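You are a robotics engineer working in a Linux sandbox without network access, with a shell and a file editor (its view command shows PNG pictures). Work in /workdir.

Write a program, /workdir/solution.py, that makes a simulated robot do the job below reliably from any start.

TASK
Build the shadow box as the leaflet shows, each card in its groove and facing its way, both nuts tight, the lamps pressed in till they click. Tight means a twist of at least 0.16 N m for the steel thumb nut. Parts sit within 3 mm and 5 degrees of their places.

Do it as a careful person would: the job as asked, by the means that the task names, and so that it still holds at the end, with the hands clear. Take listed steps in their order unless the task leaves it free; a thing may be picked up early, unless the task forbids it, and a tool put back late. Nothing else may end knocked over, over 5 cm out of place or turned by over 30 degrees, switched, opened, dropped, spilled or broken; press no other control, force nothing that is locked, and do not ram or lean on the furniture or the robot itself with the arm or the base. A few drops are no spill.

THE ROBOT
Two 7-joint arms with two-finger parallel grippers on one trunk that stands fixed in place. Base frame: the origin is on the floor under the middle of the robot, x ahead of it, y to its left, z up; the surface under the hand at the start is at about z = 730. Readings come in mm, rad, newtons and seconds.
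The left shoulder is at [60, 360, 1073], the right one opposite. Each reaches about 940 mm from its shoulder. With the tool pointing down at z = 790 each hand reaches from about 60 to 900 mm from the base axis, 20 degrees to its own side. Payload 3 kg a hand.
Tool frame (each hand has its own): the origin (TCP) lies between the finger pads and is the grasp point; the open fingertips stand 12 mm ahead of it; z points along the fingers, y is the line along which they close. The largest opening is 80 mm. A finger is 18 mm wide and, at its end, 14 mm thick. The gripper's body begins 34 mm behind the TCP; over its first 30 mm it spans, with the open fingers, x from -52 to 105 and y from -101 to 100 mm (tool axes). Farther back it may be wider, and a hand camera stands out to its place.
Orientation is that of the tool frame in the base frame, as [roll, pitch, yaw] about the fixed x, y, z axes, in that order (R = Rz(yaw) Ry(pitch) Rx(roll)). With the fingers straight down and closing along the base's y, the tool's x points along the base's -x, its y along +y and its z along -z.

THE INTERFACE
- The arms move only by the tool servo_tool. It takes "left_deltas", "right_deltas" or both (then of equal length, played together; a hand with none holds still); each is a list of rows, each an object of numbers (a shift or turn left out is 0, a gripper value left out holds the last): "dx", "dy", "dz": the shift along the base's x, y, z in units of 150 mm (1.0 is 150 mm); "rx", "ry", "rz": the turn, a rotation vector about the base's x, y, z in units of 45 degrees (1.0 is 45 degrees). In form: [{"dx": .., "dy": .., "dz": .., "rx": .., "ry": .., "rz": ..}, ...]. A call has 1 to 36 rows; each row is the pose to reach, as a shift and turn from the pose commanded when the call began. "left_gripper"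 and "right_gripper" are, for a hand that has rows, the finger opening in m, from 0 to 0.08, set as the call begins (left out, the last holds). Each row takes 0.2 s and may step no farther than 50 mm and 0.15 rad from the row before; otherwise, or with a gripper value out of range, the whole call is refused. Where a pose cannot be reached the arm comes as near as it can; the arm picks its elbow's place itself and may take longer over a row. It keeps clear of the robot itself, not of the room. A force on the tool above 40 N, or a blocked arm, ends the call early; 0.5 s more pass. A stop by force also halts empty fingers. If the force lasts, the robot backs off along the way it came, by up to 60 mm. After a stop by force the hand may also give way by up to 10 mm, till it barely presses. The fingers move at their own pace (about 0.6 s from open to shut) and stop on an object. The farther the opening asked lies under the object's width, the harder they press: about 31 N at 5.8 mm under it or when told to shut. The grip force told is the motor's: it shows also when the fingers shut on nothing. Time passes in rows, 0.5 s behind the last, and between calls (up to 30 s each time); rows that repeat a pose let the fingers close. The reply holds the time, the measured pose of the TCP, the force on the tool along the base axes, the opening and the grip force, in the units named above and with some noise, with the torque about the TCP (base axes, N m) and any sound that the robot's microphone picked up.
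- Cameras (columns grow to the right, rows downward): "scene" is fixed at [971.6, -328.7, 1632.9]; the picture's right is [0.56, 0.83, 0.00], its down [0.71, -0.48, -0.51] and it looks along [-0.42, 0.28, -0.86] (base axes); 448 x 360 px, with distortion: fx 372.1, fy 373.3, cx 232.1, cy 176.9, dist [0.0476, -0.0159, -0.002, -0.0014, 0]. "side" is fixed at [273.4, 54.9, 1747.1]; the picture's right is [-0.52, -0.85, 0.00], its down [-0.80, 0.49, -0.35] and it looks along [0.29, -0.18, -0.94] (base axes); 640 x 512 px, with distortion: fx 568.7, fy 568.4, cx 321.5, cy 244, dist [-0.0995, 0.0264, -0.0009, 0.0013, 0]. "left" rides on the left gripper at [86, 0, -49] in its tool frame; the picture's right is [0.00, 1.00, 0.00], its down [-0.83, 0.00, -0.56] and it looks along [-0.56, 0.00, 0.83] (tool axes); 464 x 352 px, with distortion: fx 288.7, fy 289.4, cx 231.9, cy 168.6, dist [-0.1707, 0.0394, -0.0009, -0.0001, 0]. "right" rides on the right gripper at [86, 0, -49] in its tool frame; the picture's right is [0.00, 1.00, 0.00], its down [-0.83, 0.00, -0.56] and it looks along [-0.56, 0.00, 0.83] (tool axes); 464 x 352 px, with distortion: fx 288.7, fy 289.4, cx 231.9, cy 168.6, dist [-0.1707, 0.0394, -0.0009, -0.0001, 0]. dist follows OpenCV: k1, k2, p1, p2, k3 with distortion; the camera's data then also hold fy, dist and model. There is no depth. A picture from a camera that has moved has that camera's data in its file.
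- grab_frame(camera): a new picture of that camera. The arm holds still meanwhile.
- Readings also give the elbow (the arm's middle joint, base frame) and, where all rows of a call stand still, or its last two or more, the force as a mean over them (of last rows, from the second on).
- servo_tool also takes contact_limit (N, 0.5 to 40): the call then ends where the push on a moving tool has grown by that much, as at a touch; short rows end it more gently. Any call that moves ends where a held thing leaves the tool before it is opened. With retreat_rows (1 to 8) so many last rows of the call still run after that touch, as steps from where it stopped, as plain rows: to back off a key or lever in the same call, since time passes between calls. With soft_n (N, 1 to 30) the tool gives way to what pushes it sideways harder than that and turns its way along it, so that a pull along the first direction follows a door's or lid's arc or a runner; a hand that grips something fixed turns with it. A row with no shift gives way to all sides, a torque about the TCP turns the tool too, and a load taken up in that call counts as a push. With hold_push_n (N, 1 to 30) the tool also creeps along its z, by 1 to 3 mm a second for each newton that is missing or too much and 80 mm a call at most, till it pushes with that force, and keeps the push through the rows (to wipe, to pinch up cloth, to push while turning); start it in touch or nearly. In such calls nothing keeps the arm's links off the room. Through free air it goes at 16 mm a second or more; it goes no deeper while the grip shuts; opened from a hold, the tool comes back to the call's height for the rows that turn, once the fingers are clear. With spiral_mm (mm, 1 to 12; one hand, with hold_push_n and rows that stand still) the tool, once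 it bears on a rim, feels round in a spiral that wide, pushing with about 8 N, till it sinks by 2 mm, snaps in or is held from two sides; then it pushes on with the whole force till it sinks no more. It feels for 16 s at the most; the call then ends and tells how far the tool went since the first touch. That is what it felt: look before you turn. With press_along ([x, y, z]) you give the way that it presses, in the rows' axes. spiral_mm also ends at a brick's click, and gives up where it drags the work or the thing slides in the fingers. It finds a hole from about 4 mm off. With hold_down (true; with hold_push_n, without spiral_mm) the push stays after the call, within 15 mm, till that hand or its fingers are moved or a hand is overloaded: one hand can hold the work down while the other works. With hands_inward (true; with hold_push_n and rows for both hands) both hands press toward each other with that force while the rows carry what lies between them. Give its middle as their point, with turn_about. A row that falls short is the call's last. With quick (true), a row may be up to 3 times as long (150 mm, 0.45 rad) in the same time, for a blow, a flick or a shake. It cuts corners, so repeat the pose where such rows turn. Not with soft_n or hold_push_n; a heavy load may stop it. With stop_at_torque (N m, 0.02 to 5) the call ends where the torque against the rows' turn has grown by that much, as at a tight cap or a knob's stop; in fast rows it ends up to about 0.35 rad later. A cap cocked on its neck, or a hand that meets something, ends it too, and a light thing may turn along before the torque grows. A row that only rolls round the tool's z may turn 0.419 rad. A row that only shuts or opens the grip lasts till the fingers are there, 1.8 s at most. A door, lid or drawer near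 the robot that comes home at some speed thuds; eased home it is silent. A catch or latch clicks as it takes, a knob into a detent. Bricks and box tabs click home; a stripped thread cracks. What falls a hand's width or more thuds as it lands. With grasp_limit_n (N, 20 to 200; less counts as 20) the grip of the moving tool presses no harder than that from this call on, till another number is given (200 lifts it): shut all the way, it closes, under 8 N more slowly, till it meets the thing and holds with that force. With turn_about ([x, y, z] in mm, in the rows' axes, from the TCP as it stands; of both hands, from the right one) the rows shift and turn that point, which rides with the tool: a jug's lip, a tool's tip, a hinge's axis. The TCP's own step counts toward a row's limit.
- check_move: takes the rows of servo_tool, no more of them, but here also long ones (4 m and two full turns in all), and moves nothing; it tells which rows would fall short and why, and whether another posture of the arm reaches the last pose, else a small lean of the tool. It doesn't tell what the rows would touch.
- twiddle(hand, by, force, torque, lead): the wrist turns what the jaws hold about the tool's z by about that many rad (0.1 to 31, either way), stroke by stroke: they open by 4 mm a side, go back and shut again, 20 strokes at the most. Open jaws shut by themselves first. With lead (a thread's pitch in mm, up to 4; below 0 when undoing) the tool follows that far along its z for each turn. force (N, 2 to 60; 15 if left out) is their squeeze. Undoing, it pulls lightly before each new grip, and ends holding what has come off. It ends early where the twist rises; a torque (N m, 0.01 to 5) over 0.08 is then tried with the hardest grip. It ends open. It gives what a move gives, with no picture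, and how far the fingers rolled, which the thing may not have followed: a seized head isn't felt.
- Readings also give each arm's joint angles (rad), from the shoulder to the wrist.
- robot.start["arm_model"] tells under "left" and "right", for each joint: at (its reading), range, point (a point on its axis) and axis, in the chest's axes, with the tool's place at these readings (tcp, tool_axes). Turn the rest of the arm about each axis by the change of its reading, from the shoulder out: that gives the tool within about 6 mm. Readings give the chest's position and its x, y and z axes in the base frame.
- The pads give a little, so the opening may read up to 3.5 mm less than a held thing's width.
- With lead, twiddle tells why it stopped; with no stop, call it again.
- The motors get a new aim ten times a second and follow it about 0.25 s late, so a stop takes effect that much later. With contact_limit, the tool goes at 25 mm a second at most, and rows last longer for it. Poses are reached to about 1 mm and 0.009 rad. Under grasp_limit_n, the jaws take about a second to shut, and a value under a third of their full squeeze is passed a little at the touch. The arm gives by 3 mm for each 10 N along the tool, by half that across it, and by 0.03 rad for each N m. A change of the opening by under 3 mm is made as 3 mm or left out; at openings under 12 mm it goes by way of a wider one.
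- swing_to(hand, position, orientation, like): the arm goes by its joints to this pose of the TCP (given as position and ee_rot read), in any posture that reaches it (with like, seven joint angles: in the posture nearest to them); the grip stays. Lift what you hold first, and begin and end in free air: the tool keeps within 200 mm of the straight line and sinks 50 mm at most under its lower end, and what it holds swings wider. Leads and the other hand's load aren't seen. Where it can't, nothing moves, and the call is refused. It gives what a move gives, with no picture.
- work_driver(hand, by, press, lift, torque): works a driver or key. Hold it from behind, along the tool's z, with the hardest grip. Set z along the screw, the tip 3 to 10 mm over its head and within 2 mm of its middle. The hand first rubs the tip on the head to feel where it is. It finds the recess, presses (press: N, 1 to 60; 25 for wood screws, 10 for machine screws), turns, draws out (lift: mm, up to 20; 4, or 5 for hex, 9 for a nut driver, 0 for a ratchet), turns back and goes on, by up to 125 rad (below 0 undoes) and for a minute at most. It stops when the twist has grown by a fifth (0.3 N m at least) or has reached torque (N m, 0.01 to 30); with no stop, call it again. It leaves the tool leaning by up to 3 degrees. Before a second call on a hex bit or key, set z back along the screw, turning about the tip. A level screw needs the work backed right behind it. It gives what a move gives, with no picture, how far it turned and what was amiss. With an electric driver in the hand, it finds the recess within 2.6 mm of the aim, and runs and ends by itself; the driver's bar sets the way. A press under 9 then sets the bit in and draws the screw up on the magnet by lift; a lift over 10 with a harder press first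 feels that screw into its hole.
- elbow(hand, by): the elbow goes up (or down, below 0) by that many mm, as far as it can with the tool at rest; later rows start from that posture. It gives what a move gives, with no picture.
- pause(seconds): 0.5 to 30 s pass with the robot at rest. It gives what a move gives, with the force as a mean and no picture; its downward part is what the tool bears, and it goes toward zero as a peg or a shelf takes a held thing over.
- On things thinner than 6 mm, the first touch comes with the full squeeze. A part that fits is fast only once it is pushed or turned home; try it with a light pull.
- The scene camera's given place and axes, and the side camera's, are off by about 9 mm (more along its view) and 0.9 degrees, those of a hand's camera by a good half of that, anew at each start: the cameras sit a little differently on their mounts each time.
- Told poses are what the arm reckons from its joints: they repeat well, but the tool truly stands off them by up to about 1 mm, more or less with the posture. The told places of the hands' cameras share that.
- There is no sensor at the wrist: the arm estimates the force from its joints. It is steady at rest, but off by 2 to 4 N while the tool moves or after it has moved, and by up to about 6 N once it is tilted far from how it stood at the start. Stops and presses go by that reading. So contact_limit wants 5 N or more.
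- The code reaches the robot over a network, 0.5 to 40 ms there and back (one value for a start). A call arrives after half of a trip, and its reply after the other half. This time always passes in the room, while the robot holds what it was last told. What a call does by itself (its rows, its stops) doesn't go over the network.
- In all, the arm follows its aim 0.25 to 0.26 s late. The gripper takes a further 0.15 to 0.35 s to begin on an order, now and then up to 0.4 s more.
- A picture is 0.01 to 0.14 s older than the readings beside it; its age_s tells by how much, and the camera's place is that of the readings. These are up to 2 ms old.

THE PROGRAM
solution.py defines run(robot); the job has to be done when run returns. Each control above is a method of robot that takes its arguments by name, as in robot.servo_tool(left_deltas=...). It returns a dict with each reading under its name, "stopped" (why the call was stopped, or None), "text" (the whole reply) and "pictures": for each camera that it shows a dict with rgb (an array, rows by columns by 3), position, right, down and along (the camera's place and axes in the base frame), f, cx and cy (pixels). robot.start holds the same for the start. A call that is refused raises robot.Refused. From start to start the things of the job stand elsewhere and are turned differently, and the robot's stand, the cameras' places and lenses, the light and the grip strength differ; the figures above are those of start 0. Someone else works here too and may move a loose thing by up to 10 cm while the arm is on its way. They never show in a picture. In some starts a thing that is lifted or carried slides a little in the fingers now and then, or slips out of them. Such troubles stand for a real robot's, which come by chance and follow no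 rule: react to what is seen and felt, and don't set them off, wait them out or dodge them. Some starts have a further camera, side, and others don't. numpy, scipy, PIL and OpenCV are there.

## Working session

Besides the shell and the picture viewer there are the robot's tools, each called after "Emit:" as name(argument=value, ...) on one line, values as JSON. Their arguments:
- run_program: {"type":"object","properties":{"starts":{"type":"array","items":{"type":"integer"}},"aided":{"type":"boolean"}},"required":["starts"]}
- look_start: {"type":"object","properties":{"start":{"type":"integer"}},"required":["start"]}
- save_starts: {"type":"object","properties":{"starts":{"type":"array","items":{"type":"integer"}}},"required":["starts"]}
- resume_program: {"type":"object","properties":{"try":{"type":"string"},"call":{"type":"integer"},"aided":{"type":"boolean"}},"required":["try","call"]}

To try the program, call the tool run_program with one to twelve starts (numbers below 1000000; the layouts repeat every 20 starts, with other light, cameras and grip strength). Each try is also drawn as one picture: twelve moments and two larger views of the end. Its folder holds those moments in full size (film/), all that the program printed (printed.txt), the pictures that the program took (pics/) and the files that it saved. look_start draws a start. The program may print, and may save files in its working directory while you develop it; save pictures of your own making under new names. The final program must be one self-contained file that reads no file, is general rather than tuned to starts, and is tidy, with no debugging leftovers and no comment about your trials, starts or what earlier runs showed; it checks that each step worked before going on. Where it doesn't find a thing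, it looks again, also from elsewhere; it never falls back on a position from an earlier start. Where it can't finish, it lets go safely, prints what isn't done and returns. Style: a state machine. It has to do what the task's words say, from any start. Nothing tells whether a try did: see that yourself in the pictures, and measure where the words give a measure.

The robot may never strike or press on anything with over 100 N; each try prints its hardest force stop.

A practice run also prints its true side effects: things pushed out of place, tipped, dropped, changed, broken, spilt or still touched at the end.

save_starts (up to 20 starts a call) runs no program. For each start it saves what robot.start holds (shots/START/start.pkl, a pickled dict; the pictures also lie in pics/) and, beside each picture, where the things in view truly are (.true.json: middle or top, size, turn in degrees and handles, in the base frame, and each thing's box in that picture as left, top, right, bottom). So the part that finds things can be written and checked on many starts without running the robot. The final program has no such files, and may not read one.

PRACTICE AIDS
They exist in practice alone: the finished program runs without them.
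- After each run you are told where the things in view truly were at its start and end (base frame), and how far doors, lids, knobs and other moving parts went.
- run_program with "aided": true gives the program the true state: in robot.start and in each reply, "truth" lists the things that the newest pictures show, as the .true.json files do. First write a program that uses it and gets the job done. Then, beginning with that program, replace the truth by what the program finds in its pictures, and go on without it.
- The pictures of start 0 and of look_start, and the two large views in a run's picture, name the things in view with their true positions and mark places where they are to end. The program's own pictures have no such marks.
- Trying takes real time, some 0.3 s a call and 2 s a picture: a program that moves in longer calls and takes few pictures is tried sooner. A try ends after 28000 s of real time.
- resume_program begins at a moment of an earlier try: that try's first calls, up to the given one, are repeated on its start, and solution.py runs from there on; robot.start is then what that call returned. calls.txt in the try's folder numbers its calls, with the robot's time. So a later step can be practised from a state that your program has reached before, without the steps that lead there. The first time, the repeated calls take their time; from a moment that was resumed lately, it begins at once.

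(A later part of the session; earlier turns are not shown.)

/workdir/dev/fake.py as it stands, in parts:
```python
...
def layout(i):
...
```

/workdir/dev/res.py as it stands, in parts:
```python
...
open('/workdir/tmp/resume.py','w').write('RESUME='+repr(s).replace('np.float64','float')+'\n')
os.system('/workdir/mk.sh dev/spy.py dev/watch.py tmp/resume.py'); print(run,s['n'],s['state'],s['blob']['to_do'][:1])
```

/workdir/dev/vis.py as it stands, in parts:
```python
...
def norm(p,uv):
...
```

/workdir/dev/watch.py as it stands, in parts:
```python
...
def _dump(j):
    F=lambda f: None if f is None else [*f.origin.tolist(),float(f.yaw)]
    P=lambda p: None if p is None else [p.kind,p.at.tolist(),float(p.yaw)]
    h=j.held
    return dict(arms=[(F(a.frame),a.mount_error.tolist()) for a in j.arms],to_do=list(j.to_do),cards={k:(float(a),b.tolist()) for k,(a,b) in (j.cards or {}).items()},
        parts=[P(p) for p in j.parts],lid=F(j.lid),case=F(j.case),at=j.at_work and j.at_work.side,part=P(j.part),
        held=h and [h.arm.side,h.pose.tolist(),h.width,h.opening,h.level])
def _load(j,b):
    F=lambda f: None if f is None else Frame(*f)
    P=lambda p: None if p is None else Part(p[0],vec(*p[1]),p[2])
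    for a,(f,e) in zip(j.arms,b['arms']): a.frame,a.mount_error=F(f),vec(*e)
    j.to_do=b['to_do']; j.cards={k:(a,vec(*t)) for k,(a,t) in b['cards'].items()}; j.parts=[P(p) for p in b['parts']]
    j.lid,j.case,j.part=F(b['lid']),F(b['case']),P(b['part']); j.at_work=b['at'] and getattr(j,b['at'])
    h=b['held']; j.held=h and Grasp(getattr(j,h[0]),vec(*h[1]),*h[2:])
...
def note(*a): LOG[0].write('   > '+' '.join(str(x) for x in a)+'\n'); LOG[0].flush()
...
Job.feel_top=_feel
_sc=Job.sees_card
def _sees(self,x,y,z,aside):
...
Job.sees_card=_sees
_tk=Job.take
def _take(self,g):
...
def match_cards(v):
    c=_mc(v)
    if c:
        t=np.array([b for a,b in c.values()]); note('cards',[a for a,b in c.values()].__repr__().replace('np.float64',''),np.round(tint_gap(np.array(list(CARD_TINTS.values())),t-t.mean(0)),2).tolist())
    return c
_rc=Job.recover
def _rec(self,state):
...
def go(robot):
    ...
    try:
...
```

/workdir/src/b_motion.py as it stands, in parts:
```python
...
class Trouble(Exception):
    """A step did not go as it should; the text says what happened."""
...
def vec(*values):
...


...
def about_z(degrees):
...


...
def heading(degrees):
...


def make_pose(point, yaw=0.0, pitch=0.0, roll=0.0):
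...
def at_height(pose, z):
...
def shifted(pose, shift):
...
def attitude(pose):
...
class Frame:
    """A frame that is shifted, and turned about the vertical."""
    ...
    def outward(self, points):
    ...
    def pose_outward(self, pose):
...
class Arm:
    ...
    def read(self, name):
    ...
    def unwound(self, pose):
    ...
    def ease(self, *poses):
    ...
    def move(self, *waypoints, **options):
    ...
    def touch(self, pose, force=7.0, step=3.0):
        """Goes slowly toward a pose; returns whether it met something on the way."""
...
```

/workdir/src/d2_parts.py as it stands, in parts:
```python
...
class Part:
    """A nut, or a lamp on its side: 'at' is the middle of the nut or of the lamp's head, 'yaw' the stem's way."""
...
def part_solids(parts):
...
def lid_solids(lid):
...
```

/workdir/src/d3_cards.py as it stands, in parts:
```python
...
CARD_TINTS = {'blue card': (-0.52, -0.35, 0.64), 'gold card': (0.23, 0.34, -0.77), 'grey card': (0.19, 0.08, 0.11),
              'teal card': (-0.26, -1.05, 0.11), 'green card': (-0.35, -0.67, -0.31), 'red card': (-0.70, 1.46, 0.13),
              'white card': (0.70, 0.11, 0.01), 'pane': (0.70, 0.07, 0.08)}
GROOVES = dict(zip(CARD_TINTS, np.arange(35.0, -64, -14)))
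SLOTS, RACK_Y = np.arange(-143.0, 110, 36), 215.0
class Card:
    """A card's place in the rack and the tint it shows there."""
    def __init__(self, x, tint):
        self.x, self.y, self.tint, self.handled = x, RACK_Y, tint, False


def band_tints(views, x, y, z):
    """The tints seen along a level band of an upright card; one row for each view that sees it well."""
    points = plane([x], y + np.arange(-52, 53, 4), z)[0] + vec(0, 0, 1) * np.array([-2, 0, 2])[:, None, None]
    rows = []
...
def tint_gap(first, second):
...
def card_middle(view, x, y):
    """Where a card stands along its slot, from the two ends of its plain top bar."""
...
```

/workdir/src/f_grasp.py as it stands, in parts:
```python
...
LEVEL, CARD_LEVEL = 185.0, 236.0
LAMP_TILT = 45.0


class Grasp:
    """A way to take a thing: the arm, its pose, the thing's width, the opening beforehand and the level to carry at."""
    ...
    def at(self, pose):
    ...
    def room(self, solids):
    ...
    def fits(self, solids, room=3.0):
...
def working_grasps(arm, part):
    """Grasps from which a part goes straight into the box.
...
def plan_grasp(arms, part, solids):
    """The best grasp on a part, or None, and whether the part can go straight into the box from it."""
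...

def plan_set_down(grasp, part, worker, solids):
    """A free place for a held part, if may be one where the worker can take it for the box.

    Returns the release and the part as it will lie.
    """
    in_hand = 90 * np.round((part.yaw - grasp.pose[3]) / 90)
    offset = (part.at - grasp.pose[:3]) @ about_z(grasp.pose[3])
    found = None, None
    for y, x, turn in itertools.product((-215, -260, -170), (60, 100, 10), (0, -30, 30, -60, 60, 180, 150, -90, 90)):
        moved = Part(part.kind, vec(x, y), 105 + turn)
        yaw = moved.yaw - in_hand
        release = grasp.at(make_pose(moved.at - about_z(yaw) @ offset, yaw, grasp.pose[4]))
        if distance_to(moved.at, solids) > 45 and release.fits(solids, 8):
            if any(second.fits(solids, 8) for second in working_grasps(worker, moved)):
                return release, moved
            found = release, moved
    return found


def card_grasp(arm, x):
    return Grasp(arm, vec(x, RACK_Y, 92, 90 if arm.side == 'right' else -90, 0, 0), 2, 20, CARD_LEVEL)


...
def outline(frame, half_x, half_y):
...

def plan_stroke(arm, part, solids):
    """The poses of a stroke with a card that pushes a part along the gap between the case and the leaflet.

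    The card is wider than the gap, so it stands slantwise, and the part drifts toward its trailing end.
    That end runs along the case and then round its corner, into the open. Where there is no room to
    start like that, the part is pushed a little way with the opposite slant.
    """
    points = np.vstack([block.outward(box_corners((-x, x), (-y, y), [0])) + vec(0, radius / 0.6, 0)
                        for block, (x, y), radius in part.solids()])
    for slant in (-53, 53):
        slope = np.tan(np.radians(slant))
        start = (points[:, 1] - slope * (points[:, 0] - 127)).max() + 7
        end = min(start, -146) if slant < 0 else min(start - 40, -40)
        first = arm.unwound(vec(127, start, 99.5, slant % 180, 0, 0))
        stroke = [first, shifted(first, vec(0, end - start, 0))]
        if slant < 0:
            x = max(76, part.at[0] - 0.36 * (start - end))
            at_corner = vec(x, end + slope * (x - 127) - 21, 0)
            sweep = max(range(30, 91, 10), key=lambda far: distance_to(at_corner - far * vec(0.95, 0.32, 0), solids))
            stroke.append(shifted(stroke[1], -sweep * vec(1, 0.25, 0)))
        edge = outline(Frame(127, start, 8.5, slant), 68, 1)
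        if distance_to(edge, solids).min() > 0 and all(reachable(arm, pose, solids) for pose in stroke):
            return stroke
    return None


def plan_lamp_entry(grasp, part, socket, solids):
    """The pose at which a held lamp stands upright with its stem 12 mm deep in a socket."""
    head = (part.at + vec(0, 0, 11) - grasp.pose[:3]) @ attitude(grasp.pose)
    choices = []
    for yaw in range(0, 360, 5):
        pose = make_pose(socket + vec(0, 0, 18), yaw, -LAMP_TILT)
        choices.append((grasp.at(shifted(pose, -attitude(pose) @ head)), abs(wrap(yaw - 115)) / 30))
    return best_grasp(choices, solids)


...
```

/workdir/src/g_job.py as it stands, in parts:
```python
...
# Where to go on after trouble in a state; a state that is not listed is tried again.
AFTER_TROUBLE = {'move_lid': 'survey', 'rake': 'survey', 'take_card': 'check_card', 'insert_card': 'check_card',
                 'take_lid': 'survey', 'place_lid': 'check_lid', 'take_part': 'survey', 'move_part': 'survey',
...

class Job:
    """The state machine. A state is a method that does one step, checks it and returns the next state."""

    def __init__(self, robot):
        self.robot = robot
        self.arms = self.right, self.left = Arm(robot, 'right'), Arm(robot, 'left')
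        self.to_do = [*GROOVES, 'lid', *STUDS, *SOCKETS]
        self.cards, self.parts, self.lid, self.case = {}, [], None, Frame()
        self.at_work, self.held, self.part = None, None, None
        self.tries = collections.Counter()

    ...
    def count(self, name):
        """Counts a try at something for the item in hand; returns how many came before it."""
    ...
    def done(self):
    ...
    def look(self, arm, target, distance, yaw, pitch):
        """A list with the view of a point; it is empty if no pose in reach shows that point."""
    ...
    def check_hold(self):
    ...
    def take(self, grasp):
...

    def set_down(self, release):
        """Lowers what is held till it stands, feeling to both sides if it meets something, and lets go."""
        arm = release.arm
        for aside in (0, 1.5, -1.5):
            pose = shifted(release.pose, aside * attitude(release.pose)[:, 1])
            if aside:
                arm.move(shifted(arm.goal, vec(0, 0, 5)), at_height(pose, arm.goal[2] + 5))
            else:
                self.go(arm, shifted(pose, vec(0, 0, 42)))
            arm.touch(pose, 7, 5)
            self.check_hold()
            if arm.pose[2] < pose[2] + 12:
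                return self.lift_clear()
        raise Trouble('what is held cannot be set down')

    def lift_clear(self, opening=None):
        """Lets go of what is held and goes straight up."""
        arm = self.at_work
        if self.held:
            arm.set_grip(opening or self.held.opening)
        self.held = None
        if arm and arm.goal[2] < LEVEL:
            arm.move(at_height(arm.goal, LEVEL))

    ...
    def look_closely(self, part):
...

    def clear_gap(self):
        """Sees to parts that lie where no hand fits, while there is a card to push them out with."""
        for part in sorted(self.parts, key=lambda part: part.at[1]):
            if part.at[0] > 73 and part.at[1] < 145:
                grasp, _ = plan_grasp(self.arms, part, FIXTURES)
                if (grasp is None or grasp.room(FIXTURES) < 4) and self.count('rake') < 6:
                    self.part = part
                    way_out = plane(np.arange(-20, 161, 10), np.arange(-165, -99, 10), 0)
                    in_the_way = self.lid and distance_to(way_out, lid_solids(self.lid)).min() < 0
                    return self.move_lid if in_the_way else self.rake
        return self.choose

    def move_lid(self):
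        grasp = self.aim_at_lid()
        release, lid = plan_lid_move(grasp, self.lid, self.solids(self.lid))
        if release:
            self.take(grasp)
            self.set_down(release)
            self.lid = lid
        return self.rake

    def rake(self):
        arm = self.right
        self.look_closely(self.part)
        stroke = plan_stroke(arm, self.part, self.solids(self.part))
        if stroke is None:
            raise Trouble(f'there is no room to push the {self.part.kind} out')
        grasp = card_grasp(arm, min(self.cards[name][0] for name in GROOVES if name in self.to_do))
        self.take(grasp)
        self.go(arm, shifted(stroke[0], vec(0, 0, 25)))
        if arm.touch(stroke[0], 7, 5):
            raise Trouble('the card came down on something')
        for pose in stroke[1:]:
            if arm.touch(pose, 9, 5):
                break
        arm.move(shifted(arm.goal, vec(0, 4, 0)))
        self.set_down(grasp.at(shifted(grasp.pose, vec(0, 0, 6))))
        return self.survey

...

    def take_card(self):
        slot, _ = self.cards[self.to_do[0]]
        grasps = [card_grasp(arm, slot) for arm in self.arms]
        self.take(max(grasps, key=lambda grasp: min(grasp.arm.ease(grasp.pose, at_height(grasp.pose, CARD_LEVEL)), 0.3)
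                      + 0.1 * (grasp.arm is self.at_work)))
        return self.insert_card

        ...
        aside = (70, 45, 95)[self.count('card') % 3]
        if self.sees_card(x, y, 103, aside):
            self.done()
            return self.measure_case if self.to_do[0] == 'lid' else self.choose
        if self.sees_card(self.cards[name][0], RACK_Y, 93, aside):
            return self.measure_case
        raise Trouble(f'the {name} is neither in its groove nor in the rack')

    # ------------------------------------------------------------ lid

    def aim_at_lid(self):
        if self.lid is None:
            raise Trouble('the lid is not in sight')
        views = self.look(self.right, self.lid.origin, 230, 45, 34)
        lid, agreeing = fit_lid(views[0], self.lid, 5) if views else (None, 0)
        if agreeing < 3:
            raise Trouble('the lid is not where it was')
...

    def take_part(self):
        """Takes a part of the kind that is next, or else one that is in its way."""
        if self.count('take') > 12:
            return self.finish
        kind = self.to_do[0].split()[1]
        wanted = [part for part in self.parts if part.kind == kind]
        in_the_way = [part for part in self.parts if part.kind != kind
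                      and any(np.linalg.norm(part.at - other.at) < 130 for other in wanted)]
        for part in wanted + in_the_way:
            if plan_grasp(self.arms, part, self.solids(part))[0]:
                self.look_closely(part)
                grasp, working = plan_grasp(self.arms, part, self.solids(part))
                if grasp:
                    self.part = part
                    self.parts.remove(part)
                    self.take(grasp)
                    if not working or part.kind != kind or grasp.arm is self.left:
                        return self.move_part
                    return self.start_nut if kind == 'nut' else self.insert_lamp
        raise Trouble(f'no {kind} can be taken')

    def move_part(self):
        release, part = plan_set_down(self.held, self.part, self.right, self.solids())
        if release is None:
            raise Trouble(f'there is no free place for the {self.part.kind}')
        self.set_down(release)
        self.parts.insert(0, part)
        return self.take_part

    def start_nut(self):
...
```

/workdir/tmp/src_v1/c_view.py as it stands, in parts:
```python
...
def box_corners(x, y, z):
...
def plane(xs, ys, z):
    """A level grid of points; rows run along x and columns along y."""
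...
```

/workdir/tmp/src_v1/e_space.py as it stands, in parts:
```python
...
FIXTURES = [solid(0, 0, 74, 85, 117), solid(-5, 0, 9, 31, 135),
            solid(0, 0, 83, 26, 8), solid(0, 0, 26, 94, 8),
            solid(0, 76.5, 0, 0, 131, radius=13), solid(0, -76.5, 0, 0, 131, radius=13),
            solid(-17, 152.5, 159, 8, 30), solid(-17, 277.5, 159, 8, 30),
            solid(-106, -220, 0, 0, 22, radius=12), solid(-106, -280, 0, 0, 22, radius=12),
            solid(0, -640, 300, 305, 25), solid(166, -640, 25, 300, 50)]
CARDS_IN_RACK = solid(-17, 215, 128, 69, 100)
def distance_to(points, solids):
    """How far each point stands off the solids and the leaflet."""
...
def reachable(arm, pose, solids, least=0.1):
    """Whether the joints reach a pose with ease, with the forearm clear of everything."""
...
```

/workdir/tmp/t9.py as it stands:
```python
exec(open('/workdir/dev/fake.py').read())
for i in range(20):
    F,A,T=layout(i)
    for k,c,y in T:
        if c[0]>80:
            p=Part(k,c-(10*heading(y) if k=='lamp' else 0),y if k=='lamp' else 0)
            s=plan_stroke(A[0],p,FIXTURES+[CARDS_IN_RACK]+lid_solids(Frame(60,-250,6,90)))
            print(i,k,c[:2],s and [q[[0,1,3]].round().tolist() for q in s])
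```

```bash
cd /workdir && python3 - <<'E'
def rep(a,b):
    global s
    assert s.count(a)==1,a
    s=s.replace(a,b)
def between(a,b,new):
    global s
    i=s.index(a); j=s.index(b,i); s=s[:i]+new+s[j:]
p='src/f_grasp.py'; s=open(p).read()
between("    found = None, None\n    for y, x, turn","def card_grasp",'''    places = plane(np.arange(-160, 121, 20), np.arange(-295, 86, 20), 0).reshape(-1, 3)
    places = sorted(places[distance_to(places, solids) > 40], key=lambda place: np.linalg.norm(place - SORTING_PLACE))
    second_best = []
    for place, turn in itertools.product(places, (0, -30, 30, -60, 60, 180, 150, -150, -90, 90, 120, -120)):
        moved = Part(part.kind, place, 105 + turn)
        yaw = moved.yaw - in_hand
        release = grasp.at(make_pose(place - about_z(yaw) @ offset, yaw, grasp.pose[4]))
        if release.fits(solids, 8):
            if any(second.fits(solids, 8) for second in working_grasps(worker, moved)):
                return release, moved
            second_best.append((release, moved))
    return second_best[0] if second_best else (None, None)


''')
rep("LAMP_TILT = 45.0\n","LAMP_TILT = 45.0\nSORTING_PLACE = vec(60, -215, 0)\n")
rep("""def card_grasp(arm, x):
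    return Grasp(arm, vec(x, RACK_Y, 92,""","""def card_grasp(arm, card):
    return Grasp(arm, vec(card.x, card.y, 92,""")
between("        if slant < 0:\n            x = max","        edge = outline",'''        if slant < 0:
            stroke.append(shifted(stroke[1], vec(-32, -22, 0)))
''')
open(p,'w').write(s)

p='src/g_job.py'; s=open(p).read()
between("AFTER_TROUBLE = {","\n\nclass Job",'''AFTER_TROUBLE = {'fetch_part': 'survey', 'move_lid': 'survey', 'rake': 'survey',
                 'take_card': 'find_card', 'insert_card': 'find_card', 'check_card': 'find_card',
                 'take_lid': 'survey', 'place_lid': 'check_lid', 'take_part': 'survey', 'move_part': 'survey',
                 'start_nut': 'check_stud', 'tighten_nut': 'check_stud', 'insert_lamp': 'press_lamp'}
''')
between("    def set_down(self","    def lift_clear",'''    def lower(self, pose, sideways, slack, step):
        """Lowers what is held to a pose. Where it meets something too early, it tries again a little to each side."""
        arm = self.held.arm
        for steps in (0, 1, -1, 2, -2, 3, -3):
            goal = shifted(pose, steps * sideways)
            if steps:
                arm.move(shifted(arm.goal, vec(0, 0, 4)), at_height(goal, arm.goal[2] + 4))
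            arm.touch(goal, 7, step)
            self.check_hold()
            if arm.pose[2] < pose[2] + slack:
                return
        raise Trouble('what is held does not go down to its place')

    def set_down(self, release):
        self.go(release.arm, shifted(release.pose, vec(0, 0, 42)))
        self.lower(release.pose, 1.2 * attitude(release.pose)[:, 1], 12, 5)
        self.lift_clear()

''')
between("    def clear_gap(self","    def move_lid",'''    def clear_gap(self):
        """Brings out the parts that lie behind the case, while there is a card to push them with."""
        for part in sorted(self.parts, key=lambda part: part.at[1]):
            if part.at[0] > 20 and -140 < part.at[1] < 145 and self.count('gap') < 10:
                self.part = part
                if easy_to_take(self.arms, part, self.solids(part)):
                    return self.fetch_part
                if not easy_to_take(self.arms, part, FIXTURES):
                    way_out = plane(np.arange(40, 161, 10), np.arange(-165, -99, 10), 0)
                    in_the_way = self.lid and distance_to(way_out, lid_solids(self.lid)).min() < 0
                    return self.move_lid if in_the_way else self.rake
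        return self.choose

    def fetch_part(self):
        if self.pick_up(self.part) is None:
            raise Trouble(f'there is no room to take the {self.part.kind}')
        return self.move_part

''')
rep("""        grasp = card_grasp(arm, min(self.cards[name][0] for name in GROOVES if name in self.to_do))
        self.take(grasp)
""","""        self.pick_card(arm, min((self.cards[name] for name in GROOVES if name in self.to_do), key=lambda card: card.x))
""")
rep("self.set_down(grasp.at(shifted(grasp.pose, vec(0, 0, 6))))","self.set_down(self.held.at(shifted(self.held.pose, vec(0, 0, 6))))")
between("    def take_card(self","    # ------------------------------------------------------------ lid",'''    def look_at_card(self, arm, x, y, z):
        """A view of an upright card's top bar from a little before it."""
        before = (70, 45, 95)[self.count('card') % 3]
        return self.look(arm, (x - before, y, z + 7), 170, -90 if arm is self.left else 90, 26)

    def is_in_rack(self, arm, card):
        """Looks whether a card stands in its slot, and where along it."""
        for view in self.look_at_card(arm, card.x, card.y, 93):
            y = card_middle(view, card.x, card.y)
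            if card.shows([view], card.x, y, 93):
                card.y = y
                return True
        return False

    def pick_card(self, arm, card):
        if card.handled and not self.is_in_rack(arm, card):
            raise Trouble('the card is not in its slot')
        card.handled = True
        self.take(card_grasp(arm, card))

    def take_card(self):
        card = self.cards[self.to_do[0]]

        def fitness(arm):
            pose = card_grasp(arm, card).pose
            return min(arm.ease(pose, at_height(pose, CARD_LEVEL)), 0.3) + 0.1 * (arm is self.at_work)

        self.pick_card(max(self.arms, key=fitness), card)
        return self.insert_card

    def insert_card(self):
        arm = self.held.arm
        pose = self.case.pose_outward(vec(GROOVES[self.to_do[0]], 0, 188, *self.held.pose[3:]))
        self.go(arm, at_height(pose, 214))
        self.lower(pose, 1.3 * attitude(pose)[:, 0], 4, 2.5)
        if arm.touch(at_height(arm.goal, 125), 7, 5):
            raise Trouble('the card sticks in its groove')
        self.check_hold()
        self.lift_clear(14)
        return self.check_card

    def check_card(self):
        name = self.to_do[0]
        x, y, _ = self.case.outward([GROOVES[name], 0, 0])
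        if not self.cards[name].shows(self.look_at_card(self.at_work or self.right, x, y, 103), x, y, 103):
            raise Trouble(f'the {name} does not show in its groove')
        self.done()
        return self.measure_case if self.to_do[0] == 'lid' else self.choose

    def find_card(self):
        in_rack = self.is_in_rack(self.at_work or self.right, self.cards[self.to_do[0]])
        return self.measure_case if in_rack else self.check_card

''')
between("    def take_part(self","    def move_part",'''    def pick_up(self, part):
        """Takes a part if there is room; returns whether it can go straight into the box, or None."""
        self.look_closely(part)
        grasp, working = plan_grasp(self.arms, part, self.solids(part))
        if grasp is None:
            return None
        self.part = part
        self.parts.remove(part)
        self.take(grasp)
        return working and grasp.arm is self.right

    def take_part(self):
        """Takes a part of the kind that is next, or else one that is in its way."""
        if self.count('take') > 12:
            return self.finish
        kind = self.to_do[0].split()[1]
        wanted = [part for part in self.parts if part.kind == kind]
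        in_the_way = [part for part in self.parts if part.kind != kind
                      and any(np.linalg.norm(part.at - other.at) < 130 for other in wanted)]
        for part in wanted + in_the_way:
            ready = self.pick_up(part) if plan_grasp(self.arms, part, self.solids(part))[0] else None
            if ready and part.kind == kind:
                return self.start_nut if kind == 'nut' else self.insert_lamp
            if self.held:
                return self.move_part
        raise Trouble(f'no {kind} can be taken')

''')
rep("""        self.parts.insert(0, part)
        return self.take_part
""","""        self.parts.insert(0, part)
        return self.clear_gap if 'pane' in self.to_do else self.choose
""")
open(p,'w').write(s)

p='src/f_grasp.py'; s=open(p).read()
rep("def plan_set_down(",'''def easy_to_take(arms, part, solids):
    grasp, _ = plan_grasp(arms, part, solids)
    return grasp is not None and grasp.room(solids) >= 4


def plan_set_down(''')
open(p,'w').write(s)
p='src/d3_cards.py'; s=open(p).read()
rep("""x, RACK_Y, tint, False
""",'''x, RACK_Y, tint, False

    def shows(self, views, x, y, z):
        """Whether the card's top bar is seen at a place."""
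        return any(tint_gap(band_tints(views, x, y, z), self.tint) < 0.55)
''')
open(p,'w').write(s)

p='dev/watch.py'; s=open(p).read()
between("_sc=Job.sees_card","_tk=Job.take","""_sh=Card.shows
def _shows(self,v,x,y,z):
    note('tint',round(x),round(y,1),z,np.round(tint_gap(band_tints(v,x,y,z),self.tint).astype(float),2).tolist()); return _sh(self,v,x,y,z)
Card.shows=_shows
""")
rep("cards={k:(float(a),b.tolist()) for k,(a,b) in (j.cards or {}).items()}","cards={k:(float(c.x),c.tint.tolist(),float(c.y),c.handled) for k,c in (j.cards or {}).items()}")
rep("j.cards={k:(a,vec(*t)) for k,(a,t) in b['cards'].items()};","j.cards={k:_card(*v) for k,v in b['cards'].items()};")
rep("def _load(","def _card(x,t,y=215.,h=True):\n    c=Card(x,vec(*t)); c.y,c.handled=y,h; return c\ndef _load(")
between("        t=np.array([b for a,b","    return c\n_rc","        t=np.array([k.tint for k in c.values()]); note('cards',[float(k.x) for k in c.values()]==[109,1,-107,-35,73,-143,-71,37],np.round((t[7]-t[6]).astype(float),2).tolist(),np.round(tint_gap(np.array(list(CARD_TINTS.values())),t-t.mean(0)),2).max())\n")
open(p,'w').write(s)
E
./mk.sh dev/spy.py dev/watch.py && python3 -c "import solution" && cat > tmp/t10.py <<'E'
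exec(open('/workdir/dev/fake.py').read())
F,A,T=layout(18)
g=Grasp(A[0],vec(-100.4,-82.7,16.6,190,50,0),25,37); p=Part('nut',vec(-98.1,-82.4))
solids=FIXTURES+part_solids([Part('lamp',vec(99.2,-170.8),165),Part('lamp',vec(57.8,-214.8),105)])
t=time.time(); r,m=plan_set_down(g,p,A[0],solids); print(r.pose,m.at,time.time()-t)
for i in (0,5,6,9,11,13,15,16,17,18):
    F,A,T=layout(i); o=[]
    mk=lambda k,c,yaw: Part(k,c-(10*heading(yaw) if k=='lamp' else 0),yaw if k=='lamp' else 0)
    solids=FIXTURES+[CARDS_IN_RACK]+lid_solids(Frame(60,-250,6,90))+part_solids(mk(*t) for t in T if t[1][0]<50)
    for p in (Part('nut',vec(44,-125)),Part('nut',vec(70,-106)),Part('lamp',vec(60,-105),20),Part('lamp',vec(50,-125),-53),Part('lamp',vec(50,-115),60)):
        t=time.time(); g,w=plan_grasp(A,p,solids)
        if g is None: o.append('NONE'); continue
        r,m=plan_set_down(g,p,A[0],solids)
        o.append(f"{g.pose[3]:.0f}/{g.pose[4]:.0f}r{g.room(solids):.0f}>"+('X' if r is None else f"{m.at[0]:.0f},{m.at[1]:.0f}"+('' if any(q.fits(solids,8) for q in working_grasps(A[0],m)) else '!'))+f' {time.time()-t:.0f}s')
    print(i,' | '.join(o))
E
python3 tmp/t10.py
```

```text
1638 solution.py
[  -1.56 -273.29   16.6   135.     50.      0.  ] [   0. -275.    0.] 0.3094146251678467
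0 130/-24r8>-60,-155 1s | NONE | NONE | 127/-24r8>60,-135! 2s | 90/-32r3>-40,-135 1s
5 130/-24r8>-140,-155 1s | NONE | NONE | 127/-24r8>-140,-155 1s | 90/-32r3>-140,-155! 1s
6 130/-24r8>-60,-155 1s | NONE | NONE | 127/-24r8>-140,-155 1s | 90/-32r3>-120,-155! 1s
9 130/-24r8>-60,-155 1s | NONE | NONE | 127/-24r8>-160,-215 1s | 90/-32r3>-20,-135! 1s
11 -90/45r5>-140,-55 1s | NONE | NONE | 127/-24r11>-80,-135! 1s | 90/-32r3>-20,-135! 1s
13 130/-24r8>-60,-155 1s | NONE | NONE | 127/-24r8>60,-135! 1s | 90/-32r3>-80,-155! 1s
15 130/-24r8>-80,-155 1s | NONE | NONE | 127/-24r8>-140,-175 1s | 75/-32r3>-140,-175! 1s
16 120/-24r7>-60,-155 1s | NONE | NONE | 127/-24r8>60,-135! 1s | 90/-32r3>-80,-135 1s
17 130/-24r8>-60,-155 1s | NONE | NONE | 127/-24r8>60,-135! 1s | 90/-32r3>-40,-135 1s
18 120/-24r7>-60,-155 1s | NONE | NONE | 127/-24r8>60,-135! 1s | 90/-32r3>-40,-135 1s
```

```bash
cd /workdir && python3 - <<'E'
def rep(a,b):
    global s
    assert s.count(a)==1,a
    s=s.replace(a,b)
def between(a,b,new):
    global s
    i=s.index(a); j=s.index(b,i); s=s[:i]+new+s[j:]
p='src/f_grasp.py'; s=open(p).read()
between("def plan_stroke","def plan_lamp_entry",'''def plan_stroke(arm, part, solids):
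    """The poses of a stroke with a card that pushes a part out of the gap between the case and the leaflet.

    The card is wider than the gap, so it stands slantwise, and the part drifts toward its trailing end.
    That end runs along the case and close round its corner. Where there is no room to start like that,
    the part is first pushed a little way with the opposite slant.
    """
    for slant, track in ((-53, [(127, 200), (127, -85), (118, -105), (118, -142), (85, -146), (61, -164)]),
                         (53, [(127, 200), (127, -40)])):
        back, track = heading(slant + 90)[:2], np.array(track, float)
        behind = 5 + max((block.outward(box_corners((-x, x), (-y, y), [0]))[:, :2] @ back).max() + radius
                         for block, (x, y), radius in part.solids())
        start = [np.interp(-behind, -track @ back, values) for values in track.T]
        stroke = [arm.unwound(vec(*point, 99.5, slant, 0, 0) + vec(0, 0, 0, 180 * (slant < 0), 0, 0))
                  for point in (start, *track[track @ back < behind])]
        edge = outline(Frame(*start, 8.5, slant), 68, 1)
        if len(stroke) > 1 and distance_to(edge, solids).min() > 0 and all(reachable(arm, p, solids) for p in stroke):
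            return stroke
    return None


''')
rep("""arm.unwound(vec(*point, 99.5, slant, 0, 0) + vec(0, 0, 0, 180 * (slant < 0), 0, 0))
                  for point""","""arm.unwound(vec(*point, 99.5, slant % 180, 0, 0)) for point""")
rep("np.arange(-295, 86, 20)","np.arange(-295, 66, 20)")
open(p,'w').write(s)
p='src/g_job.py'; s=open(p).read()
between("    def clear_gap(self","    def move_lid",'''    def clear_gap(self):
        """Sees to parts that lie where no hand fits, while there is a card to push them out with."""
        for part in sorted(self.parts, key=lambda part: part.at[1]):
            if part.at[0] > 20 and not easy_to_take(self.arms, part, FIXTURES) and self.count('rake') < 6:
                self.part = part
                way_out = plane(np.arange(0, 161, 10), np.arange(-165, -99, 10), 0)
                in_the_way = self.lid and distance_to(way_out, lid_solids(self.lid)).min() < 0
                return self.move_lid if in_the_way else self.rake
        return self.choose

''')
rep("{'fetch_part': 'survey', ","{")
between("    def pick_up(self","    def move_part",'''    def take_part(self):
        """Takes a part of the kind that is next, or else one that is in its way."""
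        if self.count('take') > 12:
            return self.finish
        kind = self.to_do[0].split()[1]
        wanted = [part for part in self.parts if part.kind == kind]
        in_the_way = [part for part in self.parts if part.kind != kind
                      and any(np.linalg.norm(part.at - other.at) < 130 for other in wanted)]
        for part in wanted + in_the_way:
            if plan_grasp(self.arms, part, self.solids(part))[0]:
                self.look_closely(part)
                grasp, working = plan_grasp(self.arms, part, self.solids(part))
                if grasp:
                    self.part = part
                    self.parts.remove(part)
                    self.take(grasp)
                    if not working or part.kind != kind or grasp.arm is self.left:
                        return self.move_part
                    return self.start_nut if kind == 'nut' else self.insert_lamp
        raise Trouble(f'no {kind} can be taken')

''')
rep("""        return self.clear_gap if 'pane' in self.to_do else self.choose

    def start_nut""","""        return self.take_part

    def start_nut""")
open(p,'w').write(s)
E
./mk.sh dev/spy.py dev/watch.py && python3 -c "import solution" && python3 tmp/t9.py | cut -c1-170; cat > tmp/t12.py <<'E'
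exec(open('/workdir/dev/fake.py').read())
i=int(sys.argv[1]); F,A,T=layout(i); print('layout',i,F.origin)
xs=range(-175,165,15); print('     ',*[f'{x:4d}' for x in xs])
for y in list(range(130,-150,-15))+[-190,-220,-250,-280,-300]:
    o=[]
    for x in xs:
        s=''
        if distance_to(vec(x,y,0),FIXTURES)<14: o.append('    '); continue
        if x>80 and -100<y<110: o.append('   #'); continue
        for p in [Part('nut',vec(x,y))]+[Part('lamp',vec(x,y)-10*heading(a),a) for a in (0,60,120)]:
            if p.kind=='lamp' and min(distance_to(vec(x,y,0)+k*heading(p.yaw),FIXTURES)-r for k,r in((-10,12),(16,6)))<0: s+=' '; continue
            g,w=plan_grasp(A,p,FIXTURES); s+='X' if g is None else '.'
        o.append(s)
    print(f'{y:5d}',*o,flush=True)
E
(python3 tmp/t12.py 7 > tmp/map7.txt 2>&1; python3 tmp/t12.py 2 > tmp/map2.txt 2>&1; python3 tmp/t12.py 0 > tmp/map0.txt 2>&1) > /dev/null 2>&1 &
```

```text
1621 solution.py
0 lamp [109. -60.] [[127.0, -53.0, 127.0], [127.0, -85.0, 127.0], [118.0, -105.0, 127.0], [118.0, -142.0, 127.0], [85.0, -146.0, 127.0], [61.0, -164.0, 127.0]]
5 lamp [145. -43.] [[127.0, 22.0, 127.0], [127.0, -85.0, 127.0], [118.0, -105.0, 127.0], [118.0, -142.0, 127.0], [85.0, -146.0, 127.0], [61.0, -164.0, 127.0]]
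6 nut [ 117. -101.] [[127.0, -85.0, 127.0], [118.0, -105.0, 127.0], [118.0, -142.0, 127.0], [85.0, -146.0, 127.0], [61.0, -164.0, 127.0]]
11 nut [131. -53.] [[127.0, -19.0, 127.0], [127.0, -85.0, 127.0], [118.0, -105.0, 127.0], [118.0, -142.0, 127.0], [85.0, -146.0, 127.0], [61.0, -164.0, 127.0]]
13 nut [133.  95.] [[127.0, 116.0, 53.0], [127.0, -40.0, 53.0]]
13 lamp [105. -58.] [[127.0, -50.0, 127.0], [127.0, -85.0, 127.0], [118.0, -105.0, 127.0], [118.0, -142.0, 127.0], [85.0, -146.0, 127.0], [61.0, -164.0, 127.0]]
15 nut [107. -31.] [[127.0, -28.0, 127.0], [127.0, -85.0, 127.0], [118.0, -105.0, 127.0], [118.0, -142.0, 127.0], [85.0, -146.0, 127.0], [61.0, -164.0, 127.0]]
16 nut [135. -58.] [[127.0, -18.0, 127.0], [127.0, -85.0, 127.0], [118.0, -105.0, 127.0], [118.0, -142.0, 127.0], [85.0, -146.0, 127.0], [61.0, -164.0, 127.0]]
17 nut [140. -42.] [[127.0, 4.0, 127.0], [127.0, -85.0, 127.0], [118.0, -105.0, 127.0], [118.0, -142.0, 127.0], [85.0, -146.0, 127.0], [61.0, -164.0, 127.0]]
18 nut [103. -60.] [[127.0, -63.0, 127.0], [127.0, -85.0, 127.0], [118.0, -105.0, 127.0], [118.0, -142.0, 127.0], [85.0, -146.0, 127.0], [61.0, -164.0, 127.0]]
```

```bash
cd /workdir; ls; wc -l src/*.py solution.py; ls -la tmp/map*.txt; ps aux | grep t12 | head
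```

```text
dev
mk.sh
pics
runs
shots
solution.py
src
start0
tmp
    17 src/a_head.py
   264 src/b_motion.py
    86 src/c_view.py
   124 src/d1_case.py
   183 src/d2_parts.py
    63 src/d3_cards.py
    87 src/e_space.py
   167 src/f_grasp.py
   514 src/g_job.py
  1621 solution.py
  3126 total
-rw-r--r-- 1 agent agent 478 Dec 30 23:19 tmp/map0.txt
-rw-r--r-- 1 agent agent 478 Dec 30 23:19 tmp/map2.txt
-rw-r--r-- 1 agent agent 478 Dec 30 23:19 tmp/map7.txt
agent     5657  0.0  0.0   4320  2668 ?        S    23:19   0:00 grep t12
```

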